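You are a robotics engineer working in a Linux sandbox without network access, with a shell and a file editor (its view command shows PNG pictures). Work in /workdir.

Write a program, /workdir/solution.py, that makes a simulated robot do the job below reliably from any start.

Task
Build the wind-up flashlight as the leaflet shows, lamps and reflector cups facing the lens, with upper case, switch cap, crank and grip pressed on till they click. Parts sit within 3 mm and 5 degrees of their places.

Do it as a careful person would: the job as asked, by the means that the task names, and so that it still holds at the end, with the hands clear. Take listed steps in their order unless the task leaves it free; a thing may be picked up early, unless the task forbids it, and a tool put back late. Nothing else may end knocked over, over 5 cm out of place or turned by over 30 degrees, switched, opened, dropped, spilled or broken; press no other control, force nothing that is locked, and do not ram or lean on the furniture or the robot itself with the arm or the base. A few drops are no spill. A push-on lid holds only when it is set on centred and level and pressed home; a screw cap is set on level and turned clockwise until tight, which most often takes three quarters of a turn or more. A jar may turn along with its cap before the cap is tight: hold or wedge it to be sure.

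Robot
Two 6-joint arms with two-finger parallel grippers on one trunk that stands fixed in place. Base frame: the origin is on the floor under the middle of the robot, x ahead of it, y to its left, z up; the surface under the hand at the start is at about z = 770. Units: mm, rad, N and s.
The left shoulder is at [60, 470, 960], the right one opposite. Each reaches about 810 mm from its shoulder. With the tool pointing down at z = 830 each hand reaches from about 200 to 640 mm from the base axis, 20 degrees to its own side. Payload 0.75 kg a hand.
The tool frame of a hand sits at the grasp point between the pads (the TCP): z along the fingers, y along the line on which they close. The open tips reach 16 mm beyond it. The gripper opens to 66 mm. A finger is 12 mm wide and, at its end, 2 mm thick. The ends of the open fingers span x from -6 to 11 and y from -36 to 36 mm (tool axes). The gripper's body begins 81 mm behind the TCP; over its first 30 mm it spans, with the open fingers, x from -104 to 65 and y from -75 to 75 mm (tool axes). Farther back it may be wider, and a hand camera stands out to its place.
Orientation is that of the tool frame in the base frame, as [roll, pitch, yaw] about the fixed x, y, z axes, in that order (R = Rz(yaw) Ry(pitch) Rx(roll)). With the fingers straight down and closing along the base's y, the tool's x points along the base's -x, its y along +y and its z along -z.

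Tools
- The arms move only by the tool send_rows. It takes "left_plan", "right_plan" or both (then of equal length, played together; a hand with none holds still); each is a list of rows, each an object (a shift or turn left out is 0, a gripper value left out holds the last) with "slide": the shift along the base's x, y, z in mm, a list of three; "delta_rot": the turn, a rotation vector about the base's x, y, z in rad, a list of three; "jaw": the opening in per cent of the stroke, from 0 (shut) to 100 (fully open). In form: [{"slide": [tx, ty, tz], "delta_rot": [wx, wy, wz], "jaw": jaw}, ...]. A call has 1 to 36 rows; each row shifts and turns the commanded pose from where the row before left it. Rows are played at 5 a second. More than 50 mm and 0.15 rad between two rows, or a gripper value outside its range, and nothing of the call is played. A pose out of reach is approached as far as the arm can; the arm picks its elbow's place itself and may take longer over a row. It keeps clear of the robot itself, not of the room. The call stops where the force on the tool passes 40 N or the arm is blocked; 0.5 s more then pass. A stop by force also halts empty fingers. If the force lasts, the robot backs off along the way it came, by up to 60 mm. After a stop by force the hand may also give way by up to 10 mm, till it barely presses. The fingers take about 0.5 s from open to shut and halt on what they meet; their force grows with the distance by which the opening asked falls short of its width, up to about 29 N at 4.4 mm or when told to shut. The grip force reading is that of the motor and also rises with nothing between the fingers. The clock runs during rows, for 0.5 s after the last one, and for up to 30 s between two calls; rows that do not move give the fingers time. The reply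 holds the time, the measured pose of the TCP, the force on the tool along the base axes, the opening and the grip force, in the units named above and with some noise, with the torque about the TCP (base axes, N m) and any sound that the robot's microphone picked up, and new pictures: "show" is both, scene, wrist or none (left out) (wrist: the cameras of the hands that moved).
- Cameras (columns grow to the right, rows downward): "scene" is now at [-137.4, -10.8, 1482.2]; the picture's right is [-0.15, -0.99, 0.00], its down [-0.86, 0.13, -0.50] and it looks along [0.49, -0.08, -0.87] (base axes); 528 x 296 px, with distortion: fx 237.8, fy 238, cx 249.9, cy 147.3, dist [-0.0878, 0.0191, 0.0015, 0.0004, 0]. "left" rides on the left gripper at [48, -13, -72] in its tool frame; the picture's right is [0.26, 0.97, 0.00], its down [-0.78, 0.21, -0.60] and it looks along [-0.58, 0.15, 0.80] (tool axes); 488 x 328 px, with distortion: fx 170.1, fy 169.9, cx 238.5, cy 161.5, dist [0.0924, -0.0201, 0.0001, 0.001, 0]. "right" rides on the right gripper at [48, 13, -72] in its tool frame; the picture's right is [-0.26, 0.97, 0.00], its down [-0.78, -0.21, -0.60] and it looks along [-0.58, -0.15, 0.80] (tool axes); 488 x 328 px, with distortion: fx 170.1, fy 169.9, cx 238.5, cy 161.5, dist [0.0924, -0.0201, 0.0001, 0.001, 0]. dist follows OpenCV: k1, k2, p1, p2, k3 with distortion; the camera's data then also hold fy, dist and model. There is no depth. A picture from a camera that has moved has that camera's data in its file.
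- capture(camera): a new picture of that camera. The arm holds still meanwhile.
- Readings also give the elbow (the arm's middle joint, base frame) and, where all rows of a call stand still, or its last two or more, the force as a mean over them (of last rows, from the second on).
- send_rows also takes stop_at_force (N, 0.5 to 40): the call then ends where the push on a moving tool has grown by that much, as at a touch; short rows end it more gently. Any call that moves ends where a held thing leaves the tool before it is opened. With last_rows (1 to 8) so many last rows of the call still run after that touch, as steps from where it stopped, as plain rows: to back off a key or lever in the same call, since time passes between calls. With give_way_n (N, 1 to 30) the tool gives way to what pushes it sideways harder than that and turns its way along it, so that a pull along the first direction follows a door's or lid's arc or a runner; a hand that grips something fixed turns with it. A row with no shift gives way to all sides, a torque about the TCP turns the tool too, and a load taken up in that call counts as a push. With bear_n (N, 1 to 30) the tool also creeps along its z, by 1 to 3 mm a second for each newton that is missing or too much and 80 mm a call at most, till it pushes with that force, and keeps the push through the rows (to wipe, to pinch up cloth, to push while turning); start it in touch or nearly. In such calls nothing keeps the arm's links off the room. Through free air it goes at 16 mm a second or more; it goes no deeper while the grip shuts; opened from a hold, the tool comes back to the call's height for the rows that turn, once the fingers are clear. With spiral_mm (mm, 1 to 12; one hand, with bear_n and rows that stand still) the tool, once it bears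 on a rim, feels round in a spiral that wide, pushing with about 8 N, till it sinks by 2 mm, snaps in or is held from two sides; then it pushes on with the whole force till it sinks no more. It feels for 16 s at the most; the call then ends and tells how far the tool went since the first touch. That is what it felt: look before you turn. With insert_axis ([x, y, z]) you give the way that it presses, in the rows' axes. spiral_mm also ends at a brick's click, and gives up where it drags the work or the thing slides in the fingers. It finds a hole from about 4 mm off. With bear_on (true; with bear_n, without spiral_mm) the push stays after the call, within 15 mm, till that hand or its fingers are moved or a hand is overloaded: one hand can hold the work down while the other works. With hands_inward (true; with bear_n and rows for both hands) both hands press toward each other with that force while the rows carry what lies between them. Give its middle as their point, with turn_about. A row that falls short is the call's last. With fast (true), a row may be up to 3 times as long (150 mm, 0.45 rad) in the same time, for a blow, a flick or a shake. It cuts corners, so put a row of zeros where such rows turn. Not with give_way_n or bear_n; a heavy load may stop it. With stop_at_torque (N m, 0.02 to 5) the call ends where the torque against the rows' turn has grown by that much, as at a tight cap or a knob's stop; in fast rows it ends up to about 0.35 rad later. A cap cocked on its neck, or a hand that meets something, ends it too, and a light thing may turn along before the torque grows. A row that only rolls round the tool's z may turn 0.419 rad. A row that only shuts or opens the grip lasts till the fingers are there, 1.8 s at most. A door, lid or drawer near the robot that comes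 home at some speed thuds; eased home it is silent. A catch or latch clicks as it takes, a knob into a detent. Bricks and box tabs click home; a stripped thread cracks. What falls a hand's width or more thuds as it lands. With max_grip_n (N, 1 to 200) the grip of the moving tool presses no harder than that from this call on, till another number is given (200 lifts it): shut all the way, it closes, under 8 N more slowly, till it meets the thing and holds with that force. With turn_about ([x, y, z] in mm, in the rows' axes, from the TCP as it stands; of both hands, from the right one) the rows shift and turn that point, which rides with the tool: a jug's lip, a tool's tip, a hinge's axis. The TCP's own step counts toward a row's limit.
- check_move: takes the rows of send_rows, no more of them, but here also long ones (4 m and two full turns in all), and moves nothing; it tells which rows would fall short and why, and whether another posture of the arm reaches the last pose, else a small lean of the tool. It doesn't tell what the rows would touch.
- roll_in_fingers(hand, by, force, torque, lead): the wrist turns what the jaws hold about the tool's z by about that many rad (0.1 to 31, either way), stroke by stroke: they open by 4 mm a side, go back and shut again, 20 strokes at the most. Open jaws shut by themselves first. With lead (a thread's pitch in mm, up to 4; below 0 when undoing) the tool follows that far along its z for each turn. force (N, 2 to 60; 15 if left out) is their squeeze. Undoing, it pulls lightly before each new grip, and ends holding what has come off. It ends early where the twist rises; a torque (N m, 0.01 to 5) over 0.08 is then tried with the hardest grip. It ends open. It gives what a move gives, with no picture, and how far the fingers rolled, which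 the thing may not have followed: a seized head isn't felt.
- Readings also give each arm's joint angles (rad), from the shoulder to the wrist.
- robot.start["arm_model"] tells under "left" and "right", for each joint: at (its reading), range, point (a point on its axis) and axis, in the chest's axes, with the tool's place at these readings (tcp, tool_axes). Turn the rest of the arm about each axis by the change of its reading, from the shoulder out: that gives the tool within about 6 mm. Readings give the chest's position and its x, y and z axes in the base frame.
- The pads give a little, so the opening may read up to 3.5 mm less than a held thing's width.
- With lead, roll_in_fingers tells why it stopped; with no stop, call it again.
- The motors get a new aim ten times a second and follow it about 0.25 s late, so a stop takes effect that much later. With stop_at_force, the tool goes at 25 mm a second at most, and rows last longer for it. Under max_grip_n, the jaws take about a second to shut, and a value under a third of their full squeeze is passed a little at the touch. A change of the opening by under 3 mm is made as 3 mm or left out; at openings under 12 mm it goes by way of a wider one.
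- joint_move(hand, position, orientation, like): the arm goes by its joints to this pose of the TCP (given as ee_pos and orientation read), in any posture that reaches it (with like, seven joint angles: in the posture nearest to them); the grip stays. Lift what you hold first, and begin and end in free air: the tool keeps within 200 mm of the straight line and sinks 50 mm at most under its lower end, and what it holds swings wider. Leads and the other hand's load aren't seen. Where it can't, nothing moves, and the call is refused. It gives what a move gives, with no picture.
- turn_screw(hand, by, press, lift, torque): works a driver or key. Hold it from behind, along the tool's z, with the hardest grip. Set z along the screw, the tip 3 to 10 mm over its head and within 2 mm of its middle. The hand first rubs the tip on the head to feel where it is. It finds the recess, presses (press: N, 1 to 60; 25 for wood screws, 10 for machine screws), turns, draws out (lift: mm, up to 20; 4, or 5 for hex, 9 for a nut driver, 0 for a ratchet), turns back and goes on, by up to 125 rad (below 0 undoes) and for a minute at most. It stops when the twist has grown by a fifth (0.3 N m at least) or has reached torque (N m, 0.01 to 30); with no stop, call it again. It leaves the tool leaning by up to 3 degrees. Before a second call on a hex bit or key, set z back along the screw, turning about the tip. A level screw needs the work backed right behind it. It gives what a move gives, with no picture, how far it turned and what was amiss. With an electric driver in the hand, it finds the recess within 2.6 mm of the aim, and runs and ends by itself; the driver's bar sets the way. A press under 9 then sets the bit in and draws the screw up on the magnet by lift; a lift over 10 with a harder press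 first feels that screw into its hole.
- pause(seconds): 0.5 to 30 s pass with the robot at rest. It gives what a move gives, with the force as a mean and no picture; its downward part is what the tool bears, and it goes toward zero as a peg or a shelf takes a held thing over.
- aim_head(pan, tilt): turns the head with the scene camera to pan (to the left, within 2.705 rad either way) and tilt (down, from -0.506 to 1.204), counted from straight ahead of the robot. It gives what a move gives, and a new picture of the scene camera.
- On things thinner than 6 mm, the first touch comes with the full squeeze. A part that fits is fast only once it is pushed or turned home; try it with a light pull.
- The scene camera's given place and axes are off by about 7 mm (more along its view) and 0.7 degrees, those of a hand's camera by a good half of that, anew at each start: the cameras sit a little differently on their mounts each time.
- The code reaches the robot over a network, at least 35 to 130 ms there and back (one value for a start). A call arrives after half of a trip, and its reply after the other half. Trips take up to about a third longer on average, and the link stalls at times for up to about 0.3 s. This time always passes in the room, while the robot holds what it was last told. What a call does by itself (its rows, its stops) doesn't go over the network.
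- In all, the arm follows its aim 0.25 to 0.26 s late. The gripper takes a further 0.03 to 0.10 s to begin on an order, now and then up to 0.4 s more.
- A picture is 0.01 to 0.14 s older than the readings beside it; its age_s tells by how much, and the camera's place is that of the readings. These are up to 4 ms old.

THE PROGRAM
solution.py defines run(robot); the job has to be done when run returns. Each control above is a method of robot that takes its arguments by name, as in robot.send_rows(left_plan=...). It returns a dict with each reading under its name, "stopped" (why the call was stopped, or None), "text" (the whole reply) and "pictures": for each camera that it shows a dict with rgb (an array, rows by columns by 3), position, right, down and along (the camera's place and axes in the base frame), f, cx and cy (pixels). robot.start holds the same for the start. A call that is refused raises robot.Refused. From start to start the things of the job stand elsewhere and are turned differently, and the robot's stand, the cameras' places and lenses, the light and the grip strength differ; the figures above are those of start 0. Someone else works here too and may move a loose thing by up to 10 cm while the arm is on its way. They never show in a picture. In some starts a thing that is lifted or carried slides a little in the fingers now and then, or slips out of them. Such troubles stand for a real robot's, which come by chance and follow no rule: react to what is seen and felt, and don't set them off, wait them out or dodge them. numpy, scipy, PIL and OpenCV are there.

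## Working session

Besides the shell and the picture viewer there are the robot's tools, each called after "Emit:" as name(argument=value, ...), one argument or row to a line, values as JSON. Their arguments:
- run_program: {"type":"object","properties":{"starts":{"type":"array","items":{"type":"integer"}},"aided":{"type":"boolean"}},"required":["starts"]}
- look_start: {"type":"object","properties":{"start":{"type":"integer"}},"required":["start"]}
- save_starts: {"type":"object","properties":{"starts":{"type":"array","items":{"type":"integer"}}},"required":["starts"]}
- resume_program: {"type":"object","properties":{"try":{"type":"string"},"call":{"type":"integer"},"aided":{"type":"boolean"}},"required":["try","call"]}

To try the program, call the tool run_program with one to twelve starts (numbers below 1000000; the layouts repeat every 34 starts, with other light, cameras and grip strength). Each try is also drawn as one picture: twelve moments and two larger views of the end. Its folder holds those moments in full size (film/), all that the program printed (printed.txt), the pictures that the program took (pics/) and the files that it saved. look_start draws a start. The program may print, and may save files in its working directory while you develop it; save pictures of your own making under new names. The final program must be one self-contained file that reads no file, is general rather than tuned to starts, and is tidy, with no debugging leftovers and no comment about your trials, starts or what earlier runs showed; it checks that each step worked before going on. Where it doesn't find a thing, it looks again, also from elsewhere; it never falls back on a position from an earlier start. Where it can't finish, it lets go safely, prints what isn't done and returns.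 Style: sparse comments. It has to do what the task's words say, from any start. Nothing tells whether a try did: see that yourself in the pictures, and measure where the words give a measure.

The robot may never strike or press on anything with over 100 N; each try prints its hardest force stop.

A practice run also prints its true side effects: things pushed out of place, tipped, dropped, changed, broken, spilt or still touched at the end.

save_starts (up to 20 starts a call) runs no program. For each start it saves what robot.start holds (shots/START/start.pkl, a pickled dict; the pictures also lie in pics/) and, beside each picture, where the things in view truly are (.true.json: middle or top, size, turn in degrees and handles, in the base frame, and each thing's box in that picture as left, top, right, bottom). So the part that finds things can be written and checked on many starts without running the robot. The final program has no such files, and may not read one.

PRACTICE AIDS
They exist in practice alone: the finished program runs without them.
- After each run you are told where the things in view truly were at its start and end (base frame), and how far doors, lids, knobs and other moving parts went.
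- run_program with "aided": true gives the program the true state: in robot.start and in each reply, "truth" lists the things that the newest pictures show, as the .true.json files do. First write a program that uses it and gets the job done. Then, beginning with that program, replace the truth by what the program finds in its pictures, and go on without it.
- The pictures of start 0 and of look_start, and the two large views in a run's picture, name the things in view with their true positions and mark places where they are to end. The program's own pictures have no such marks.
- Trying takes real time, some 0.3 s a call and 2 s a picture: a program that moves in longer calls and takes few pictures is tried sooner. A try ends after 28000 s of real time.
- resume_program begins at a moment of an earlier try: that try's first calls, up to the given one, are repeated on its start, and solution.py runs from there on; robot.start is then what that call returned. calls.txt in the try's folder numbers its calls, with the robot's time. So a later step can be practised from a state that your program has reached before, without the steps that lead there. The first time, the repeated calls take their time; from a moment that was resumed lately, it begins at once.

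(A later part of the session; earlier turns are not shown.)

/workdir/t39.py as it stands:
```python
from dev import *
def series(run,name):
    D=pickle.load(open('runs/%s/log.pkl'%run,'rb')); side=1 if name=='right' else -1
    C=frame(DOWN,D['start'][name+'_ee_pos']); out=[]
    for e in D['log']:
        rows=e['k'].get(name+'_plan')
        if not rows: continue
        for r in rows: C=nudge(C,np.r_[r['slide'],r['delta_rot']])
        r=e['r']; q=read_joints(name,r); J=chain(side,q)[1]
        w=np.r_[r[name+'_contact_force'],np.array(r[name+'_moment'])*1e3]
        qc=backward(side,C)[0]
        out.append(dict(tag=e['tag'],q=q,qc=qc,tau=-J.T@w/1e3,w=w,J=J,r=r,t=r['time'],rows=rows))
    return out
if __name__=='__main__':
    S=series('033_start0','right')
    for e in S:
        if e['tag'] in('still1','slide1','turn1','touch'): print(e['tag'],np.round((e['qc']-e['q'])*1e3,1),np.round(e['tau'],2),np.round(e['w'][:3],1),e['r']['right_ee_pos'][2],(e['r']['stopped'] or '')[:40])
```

```bash
cd /workdir; python lv.py 032_29 240 263 2 | cut -c1-300 | grep -v refit; python lv.py 032_29 325 341 2 | cut -c1-300| grep -v refit; python lv.py 032_29 510 543 2 | cut -c1-300| grep -v -E "refit|place_view"; python lv.py 032_30 480 516 1 | cut -c1-200
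```

```text
240 l rise -296.0,2.1,12.8|-2,0,-2 w9.5
240 > insert left T(-32.9,-0.9,17.7 l1)
241 l travel -33.6,-4.4,50.8|-4,4,2 w9.5
242 l shot -33.4,-4.7,49.1|-7,4,0 w9.5
242 ~ place_view score 0.36 -0.3,0.1,-0.2,0.0,0.1,0.0
242 ~ in_hand small gear sup 0.22/0.26 n89 at -33.8,-5.1,48.0 t0.7  TRUE -34.0,-6.0,47.0 t1
242 ~ in_hand small gear sup 0.25/0.26 n89 at -33.8,-5.2,47.8 t1.1  TRUE -34.0,-6.0,47.0 t1
243 l line -31.4,-1.8,36.1|-8,6,8 -33.6,-3.4,36.0|8,-7,5 -36.9,0.3,40.8|-4,3,-1 -29.8,-1.9,44.1|1,-1,0 w9.5
247 l shot -29.7,-1.8,44.3|1,-1,-1 w9.5
247 ~ place_view score 0.32 0.0,-0.3,0.0,-0.0,-0.0,-0.0
247 ~ in_hand small gear sup 0.21/0.26 n89 at -29.9,-1.9,43.4 t0.5  TRUE -30.0,-3.0,43.0 t2
247 ~ in_hand small gear sup 0.22/0.26 n89 at -29.8,-1.9,43.6 t0.5  TRUE -30.0,-3.0,43.0 t2
248 l settle -30.9,-2.4,35.9|6,-7,3 -31.6,-2.1,35.9|6,-6,0 -35.9,3.4,40.6|-6,4,-0 -35.7,1.9,38.9|8,-5,3 -34.5,1.4,38.8|8,-4,5 -34.2,0.9,39.0|7,-4,5 -33.9,0.6,38.7|8,-5,6 -33.5,0.6,38.7|8,-3,6 w9.5
256 l lower -33.3,0.5,38.6|8,-2,9 -24.5,-8.4,35.5|4,-4,8 -23.7,-7.8,34.8|2,-1,11 -23.4,-7.4,34.6|1,-1,12 -23.0,-7.0,34.8|1,-2,12 w9.5
260 < lower 7.32 F12
261 l feel_round -25.4,-8.2,34.9|-4,3,3 w9.5 the left tool went since the first touch: [-0.8, 2.4, 0.2]
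262 l lower -24.8,-7.2,34.8|-4,1,11 -24.8,-7.0,35.0|-8,2,10 w9.5
263 < lower 7.48 F10
263 ! insert Trouble('the small gear does not find its seat')
263 ! move Trouble('the small gear does not find its seat')
263 PRINT small gear: the small gear does not find its seat
325 l shot -32.5,4.7,56.9|-7,4,0 w9.5
325 ~ place_view score 0.36 0.2,-0.4,0.1,-0.1,-0.0,0.1
325 ~ in_hand small gear sup 0.23/0.26 n98 at -33.3,4.4,56.2 t0.9  TRUE -33.0,5.0,56.0 t1
325 ~ in_hand small gear sup 0.37/0.26 n99 at -34.0,3.5,57.7 t1.0  TRUE -33.0,5.0,56.0 t1
326 l travel -30.7,-1.8,42.0|6,-4,-1 w9.5
327 l line -29.9,0.2,37.8|8,-5,-2 w9.5
328 l shot -30.4,0.2,37.4|7,-6,-2 w9.5
328 ~ place_view score 0.45 -0.1,-0.1,0.0,-0.1,-0.0,0.0
328 ~ in_hand small gear sup 0.26/0.26 n99 at -31.5,-1.4,38.2 t0.5  TRUE -31.0,0.0,37.0 t2
328 ~ in_hand small gear sup 0.31/0.26 n99 at -31.5,-1.5,38.6 t0.5  TRUE -31.0,0.0,37.0 t2
329 l settle -30.6,0.2,33.9|6,-4,0 -29.6,2.1,36.6|-5,4,-1 -30.5,2.5,37.5|-4,3,-1 -31.6,1.4,34.8|6,-4,-0 -28.5,1.6,36.9|-5,4,-2 -29.5,0.0,34.9|8,-6,1 -32.3,2.1,35.0|2,-2,1 -30.2,1.5,35.4|2,-0,1 w9.5
337 l lower -29.5,2.7,34.9|4,-2,5 -29.4,2.7,35.0|5,-4,6 -29.4,2.7,35.0|0,0,3 w9.5
339 < lower 9.11 F3
340 l feel_round -31.5,-0.3,26.9|2,-2,4 w9.5 the left tool went since the first touch: [-3.8, 2.7, -8.1] | stopped in row 2 (left hand): it sank and bears again, or is held from two sides; the co
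341 l lower -30.7,1.0,27.1|-12,9,6 w9.5
510 r rise 138.6,-7.3,30.5|-4,-7,1 138.4,-11.7,34.6|5,5,-4 w1.8
511 > insert right T(51.0,0.4,12.6 l0)
512 r travel 48.6,-16.5,65.0|-6,-10,2 w1.8
513 r shot 48.3,-16.3,64.9|-6,-10,1 w1.8
513 ~ in_hand lamp board sup 0.19/0.15 n73 at 47.4,-5.4,53.8 t0.3  TRUE 48.0,-4.0,54.0 t1
513 ~ in_hand lamp board sup 0.26/0.15 n70 at 47.4,-5.0,54.0 t0.3  TRUE 48.0,-4.0,54.0 t1
514 r line 49.0,-10.5,54.9|-6,-10,1 52.0,-10.8,53.8|-3,-5,1 w1.8
516 r shot 52.0,-10.9,53.7|-3,-3,1 w1.8
516 ~ in_hand lamp board sup 0.17/0.15 n73 at 52.2,0.9,42.8 t0.6  TRUE 53.0,2.0,43.0 t1
516 ~ in_hand lamp board sup 0.24/0.15 n74 at 52.2,1.1,43.0 t1.0  TRUE 53.0,2.0,43.0 t1
517 r settle 51.3,-12.4,48.9|-5,-7,1 49.8,-11.3,47.9|-6,-11,1 49.8,-11.4,47.8|-4,-8,1 49.6,-11.4,49.9|-6,-9,1 49.5,-11.5,49.9|0,2,-1 51.0,-12.4,45.2|4,6,-1 48.0,-10.6,52.1|-7,-10,2 48.8,-10.0,51.7|4,6,-1 w1.8
525 r lower 50.9,-11.4,47.2|4,6,-2 51.2,-11.8,44.0|5,7,-0 51.4,-11.8,44.0|7,10,3 51.3,-11.9,44.0|4,7,7 w1.8
528 < lower 14.41 F7
529 r push 51.0,-12.1,44.5|0,2,4 51.6,-11.7,44.3|0,1,9 51.9,-11.4,44.7|-2,-4,2 w1.8
532 r grip 52.0,-11.4,44.7|1,2,0 w5.6
533 r lead_to 53.8,-12.5,39.7|4,5,-2 w5.6
534 r rise 56.1,-14.0,35.1|7,10,-2 56.3,-13.9,39.5|1,-1,-3 53.1,-11.8,52.2|0,1,-3 53.4,-12.2,60.0|0,1,-4 w5.6
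537 > seek lamp board@50.5,0.4,19.1 t0
538 r travel 72.0,-19.3,57.3|2,1,2 w65.9
539 r shot 72.2,-19.5,56.8|2,0,2 w65.9
540 r travel 47.6,33.8,50.3|-6,-3,1 w65.9
541 r shot 47.6,34.0,50.6|-3,-1,2 w65.9
542 r travel -1.1,-34.5,63.5|6,8,-4 w65.9
543 r shot -1.1,-34.6,63.8|5,7,-3 w65.9
543 ~ track lamp board sup 0.02/0.15 n416 at 50.4,0.4,19.1 t0.5  TRUE 66.0,1.0,17.0 t37
543 ~ track lamp board sup 0.03/0.15 n412 at 44.9,0.6,22.5 t2.6  TRUE 66.0,1.0,17.0 t37
543 < track False lamp board@50.5,0.4,19.1 t0 TRUE 66.0,1.0,17.0 t37 mis 0.6,0.1,0.2
481 ~ in_hand reflector sup 0.42/0.32 n383 at 60.2,-0.9,39.7 t0.3  TRUE 60.0,-1.0,39.0 t0
481 ~ in_hand reflector sup 0.42/0.32 n382 at 60.0,-0.8,39.3 t0.4  TRUE 60.0,-1.0,39.0 t0
484 r lower 60.3,-1.1,43.1 z 43.1|-1 42.1|-2 41.2|-0 41.0|2 41.0|4 > 60.1,-0.5 w46.8
489 r feel_round 61.8,-0.9,27.5 z 27.5|-0 > 61.8,-0.9 w46.8 the right tool went since the first touch: [-0.9, -2.0, -13.5] | stopped in row 2 (right hand): it sank and bears again, or is held from two
490 r lower 61.7,-0.6,27.4 z 27.4|7 27.5|7 > 61.4,-0.5 w46.8
492 r push 60.9,-0.0,27.7 z 27.7|4 27.7|3 27.6|7 27.6|3 > 61.0,-0.9 w46.8
496 r grip 61.2,-0.6,27.7 z 27.7|-0 > 61.2,-0.6 w50.8
508 ~ track reflector sup 0.15/0.32 n654 at 60.7,-0.9,20.3 t0.5  TRUE 60.0,-1.0,19.0 t0
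508 ~ track reflector sup 0.14/0.32 n653 at 60.5,-1.0,20.3 t0.8  TRUE 60.0,-1.0,19.0 t0
508 < track False reflector@61.3,-0.6,19.3 t0 TRUE 60.0,-1.0,19.0 t0 mis 0.3,-0.1,0.1
515 ~ locate reflector sup 0.15/0.32 n593 at 81.6,1.9,15.0 t0
515 ~ inspect reflector sup 0.17/0.32 n673 at 60.3,-1.1,20.3 t0.7  TRUE 60.0,-1.0,19.0 t0
515 < inspect False reflector@61.3,-0.6,19.3 t0 TRUE 60.0,-1.0,19.0 t0 mis 0.3,-0.1,0.1
515 ~ locate reflector sup 0.20/0.32 n529 at 16.6,-82.8,23.9 t90
515 ~ locate reflector sup 0.28/0.32 n468 at 9.3,47.3,12.7 t7
515 ~ locate reflector sup 0.29/0.32 n436 at -4.0,47.7,14.2 t8
515 > survey
```

```bash
cd /workdir; grep -h "feel_round 2" runs/032_start*/log.txt | sed -E 's/ +/ /g' | cut -c1-60,100-420 | head -5; grep -h -A3 "feel_round 2" runs/032_start*/log.txt | grep -E "\. [lr] " | sed -E 's/ +/ /g' | awk '{print $4,$7,$9}' | tr '\n' ';' | sed 's/feel_round/\nFR/g' | head -40; cat t43.py | head -40
```

```text
 128 . l feel_round 2 pad 34.0,14.6,17.0 w13.6 F0,0,7 the le.9, 1.5, -0.4] 
 523 . l feel_round 2 pad 59.2,-2.0,36.8 w46.9 F1,-1,0 the l2.9, 3.1, -6.0] | stopped in row 2 (left hand): it sank and bears again, or is held from two sides; the commanded pose is now the measured one STOP stopped in row 2 (left hand): it sank and bears again, or is held from two sides; the commanded pose is now the measured one
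 594 . r feel_round 2 pad 67.6,1.9,37.5 w46.9 F6,7,7 the rig6, 3.4, -7.0] | stopped in row 2 (right hand): it sank and bears again, or is held from two sides; the commanded pose is now the measured one STOP stopped in row 2 (right hand): it sank and bears again, or is held from two sides; the commanded pose is now the measured one
 188 . r feel_round 2 pad 33.2,17.3,19.8 w13.5 F6,5,5 the ri0.9, -1.4, -1.7] 
 385 . r feel_round 2 pad -7.1,2.4,37.8 w9.5 F5,4,6 the righ1, -2.2, -1.3] 

FR 34.0,14.6,17.0 F0,0,7;
FR 59.2,-2.0,36.8 F1,-1,0;lower 60.3,-1.0,36.1 F-4,6,6;lower 60.5,-0.5,36.1 F-2,4,6;
FR 67.6,1.9,37.5 F6,7,7;lower 69.9,-0.4,38.9 F-3,-3,-2;lower 69.7,-0.2,37.6 F7,10,4;
FR 33.2,17.3,19.8 F6,5,5;
FR -7.1,2.4,37.8 F5,4,6;lower -7.1,2.4,37.7 F7,4,9;lower -7.2,2.4,37.7 F5,3,11;
FR -9.6,2.4,28.9 F4,4,1;
FR 50.4,1.6,35.6 F1,1,0;lower 50.5,1.5,35.6 F-1,-2,1;lower 50.8,1.7,35.4 F-1,-2,-1;
FR 61.8,-1.1,27.3 F5,2,3;lower 61.7,-0.6,27.3 F7,2,7;lower 61.4,-0.3,27.3 F7,2,8;
FR 71.7,-0.6,32.5 F0,-0,2;
FR 16.8,-0.6,51.8 F-3,-0,4;lower 15.5,0.7,51.8 F-5,-4,8;lower 15.5,1.0,51.9 F-5,-3,6;
FR -42.1,-2.3,55.7 F-4,-3,2;lower -42.2,3.7,55.5 F-6,-5,5;lower -42.2,4.5,55.5 F3,2,5;
FR -51.5,-0.2,19.0 F4,-4,6;
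FR 33.3,-15.4,24.1 F-6,7,1;lower 32.9,-15.9,20.9 F2,-2,4;
FR -25.4,-8.2,34.9 F-4,3,3;lower -24.8,-7.2,34.8 F-4,1,11;lower -24.8,-7.0,35.0 F-8,2,10;
FR -31.5,-0.3,26.9 F2,-2,4;lower -30.7,1.0,27.1 F-12,9,6;lower -30.6,1.0,27.1 F-9,7,6;
FR 18.7,0.5,36.6 F3,-2,3;lower 19.8,2.5,36.5 F-12,11,7;lower 20.0,2.9,36.5 F-2,1,8;
FR -6.9,2.4,28.4 F1,-1,4;
FR 61.8,-0.9,27.5 F-2,-2,-0;lower 61.7,-0.6,27.4 F4,4,7;lower 61.4,-0.5,27.5 F4,5,7;
FR 36.9,19.0,22.0 F-4,4,4;
FR 37.2,-10.5,23.5 F2,-3,2;
FR -31.0,0.6,29.2 F3,-2,0;lower -30.4,2.2,28.7 F-12,9,7;lower -30.1,2.5,28.6 F-0,1,9;
FR -10.2,6.7,38.7 F5,-5,8;lower -11.4,3.8,38.6 F10,-7,3;lower -11.5,3.7,38.6 F7,-5,8;
FR -8.2,-0.8,31.5 F3,-2,1;lower -8.1,-0.5,31.6 F4,-3,2;lower -8.0,-0.5,31.4 F5,-4,5;
FR 51.6,-15.3,27.3 F-2,-2,-0;lower 49.4,-12.4,27.3 F-9,-11,7;lower 49.2,-12.3,27.4 F-0,1,4;
FR 61.4,-2.1,30.4 F-6,-2,1;lower 59.4,0.6,29.9 F-12,-10,7;lower 59.3,0.7,29.9 F1,-2,6;
FR 69.4,0.5,25.6 F-8,-5,-0;lower 69.2,1.6,25.3 F9,4,4;lower 69.3,1.5,25.4 F11,6,2;
FR 49.1,4.1,46.5 F-1,-0,2;lower 50.0,3.2,47.6 F-4,-3,-1;lower 50.1,3.0,46.9 F11,11,1;
FR 18.0,0.0,58.8 F-4,-3,5;lower 14.8,3.2,58.7 F-6,-5,12;lower 15.0,3.3,58.4 F4,1,9;
FR 11.2,4.3,58.7 F-7,-5,6;lower 14.5,2.7,58.6 F8,7,4;lower 14.9,2.5,58.5 F8,6,4;
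FR 34.2,-15.8,15.1 F-3,2,3;
FR 57.9,1.5,29.3 F-4,-4,0;lower 58.1,1.1,29.3 F9,9,0;lower 58.3,1.0,29.3 F5,6,-2;
FR -50.7,7.0,13.8 F-2,1,11;lower -50.7,6.8,14.0 F3,-1,5;lower -51.0,6.1,13.9 F4,-1,4;
FR -54.1,-3.0,17.1 F5,-3,5;lower -54.4,-0.1,16.1 F-9,6,16;
FR -53.4,1.3,29.6 F-1,3,2;lower -53.4,3.0,29.1 F-1,3,15;
FR -53.1,-4.8,29.5 F-6,6,1;lower -54.4,5.5,28.7 F-11,12,22;
FR -54.7,2.2,16.0 F5,-8,7;lower -54.6,2.5,15.8 F-3,1,12;from t39 import *
for run in '033_start0','033_start15':
  for name in 'left','right':
    S=series(run,name); side=1 if name=='right' else -1; t=None
    for i,e in enumerate(S):
        if e['tag'].startswith(('travel','park','down')) or e['tag'].startswith('turn') and not S[i+1]['tag'].startswith('turn'):
            d=gap(forward(side,e['qc']),forward(side,e['q']))*U
            print(run[-2:],name[0],e['tag'],len(e['rows']),'dt %.1f'%(e['t']-S[i-1]['t']),'q',e['q'],'C-M',d.round(1),' | '.join(l[:100] for l in e['r']['text'].split('\n') if l and not l.startswith(('left_','right_','time','chest','head pan','truth','left joints','right joints'))))
```

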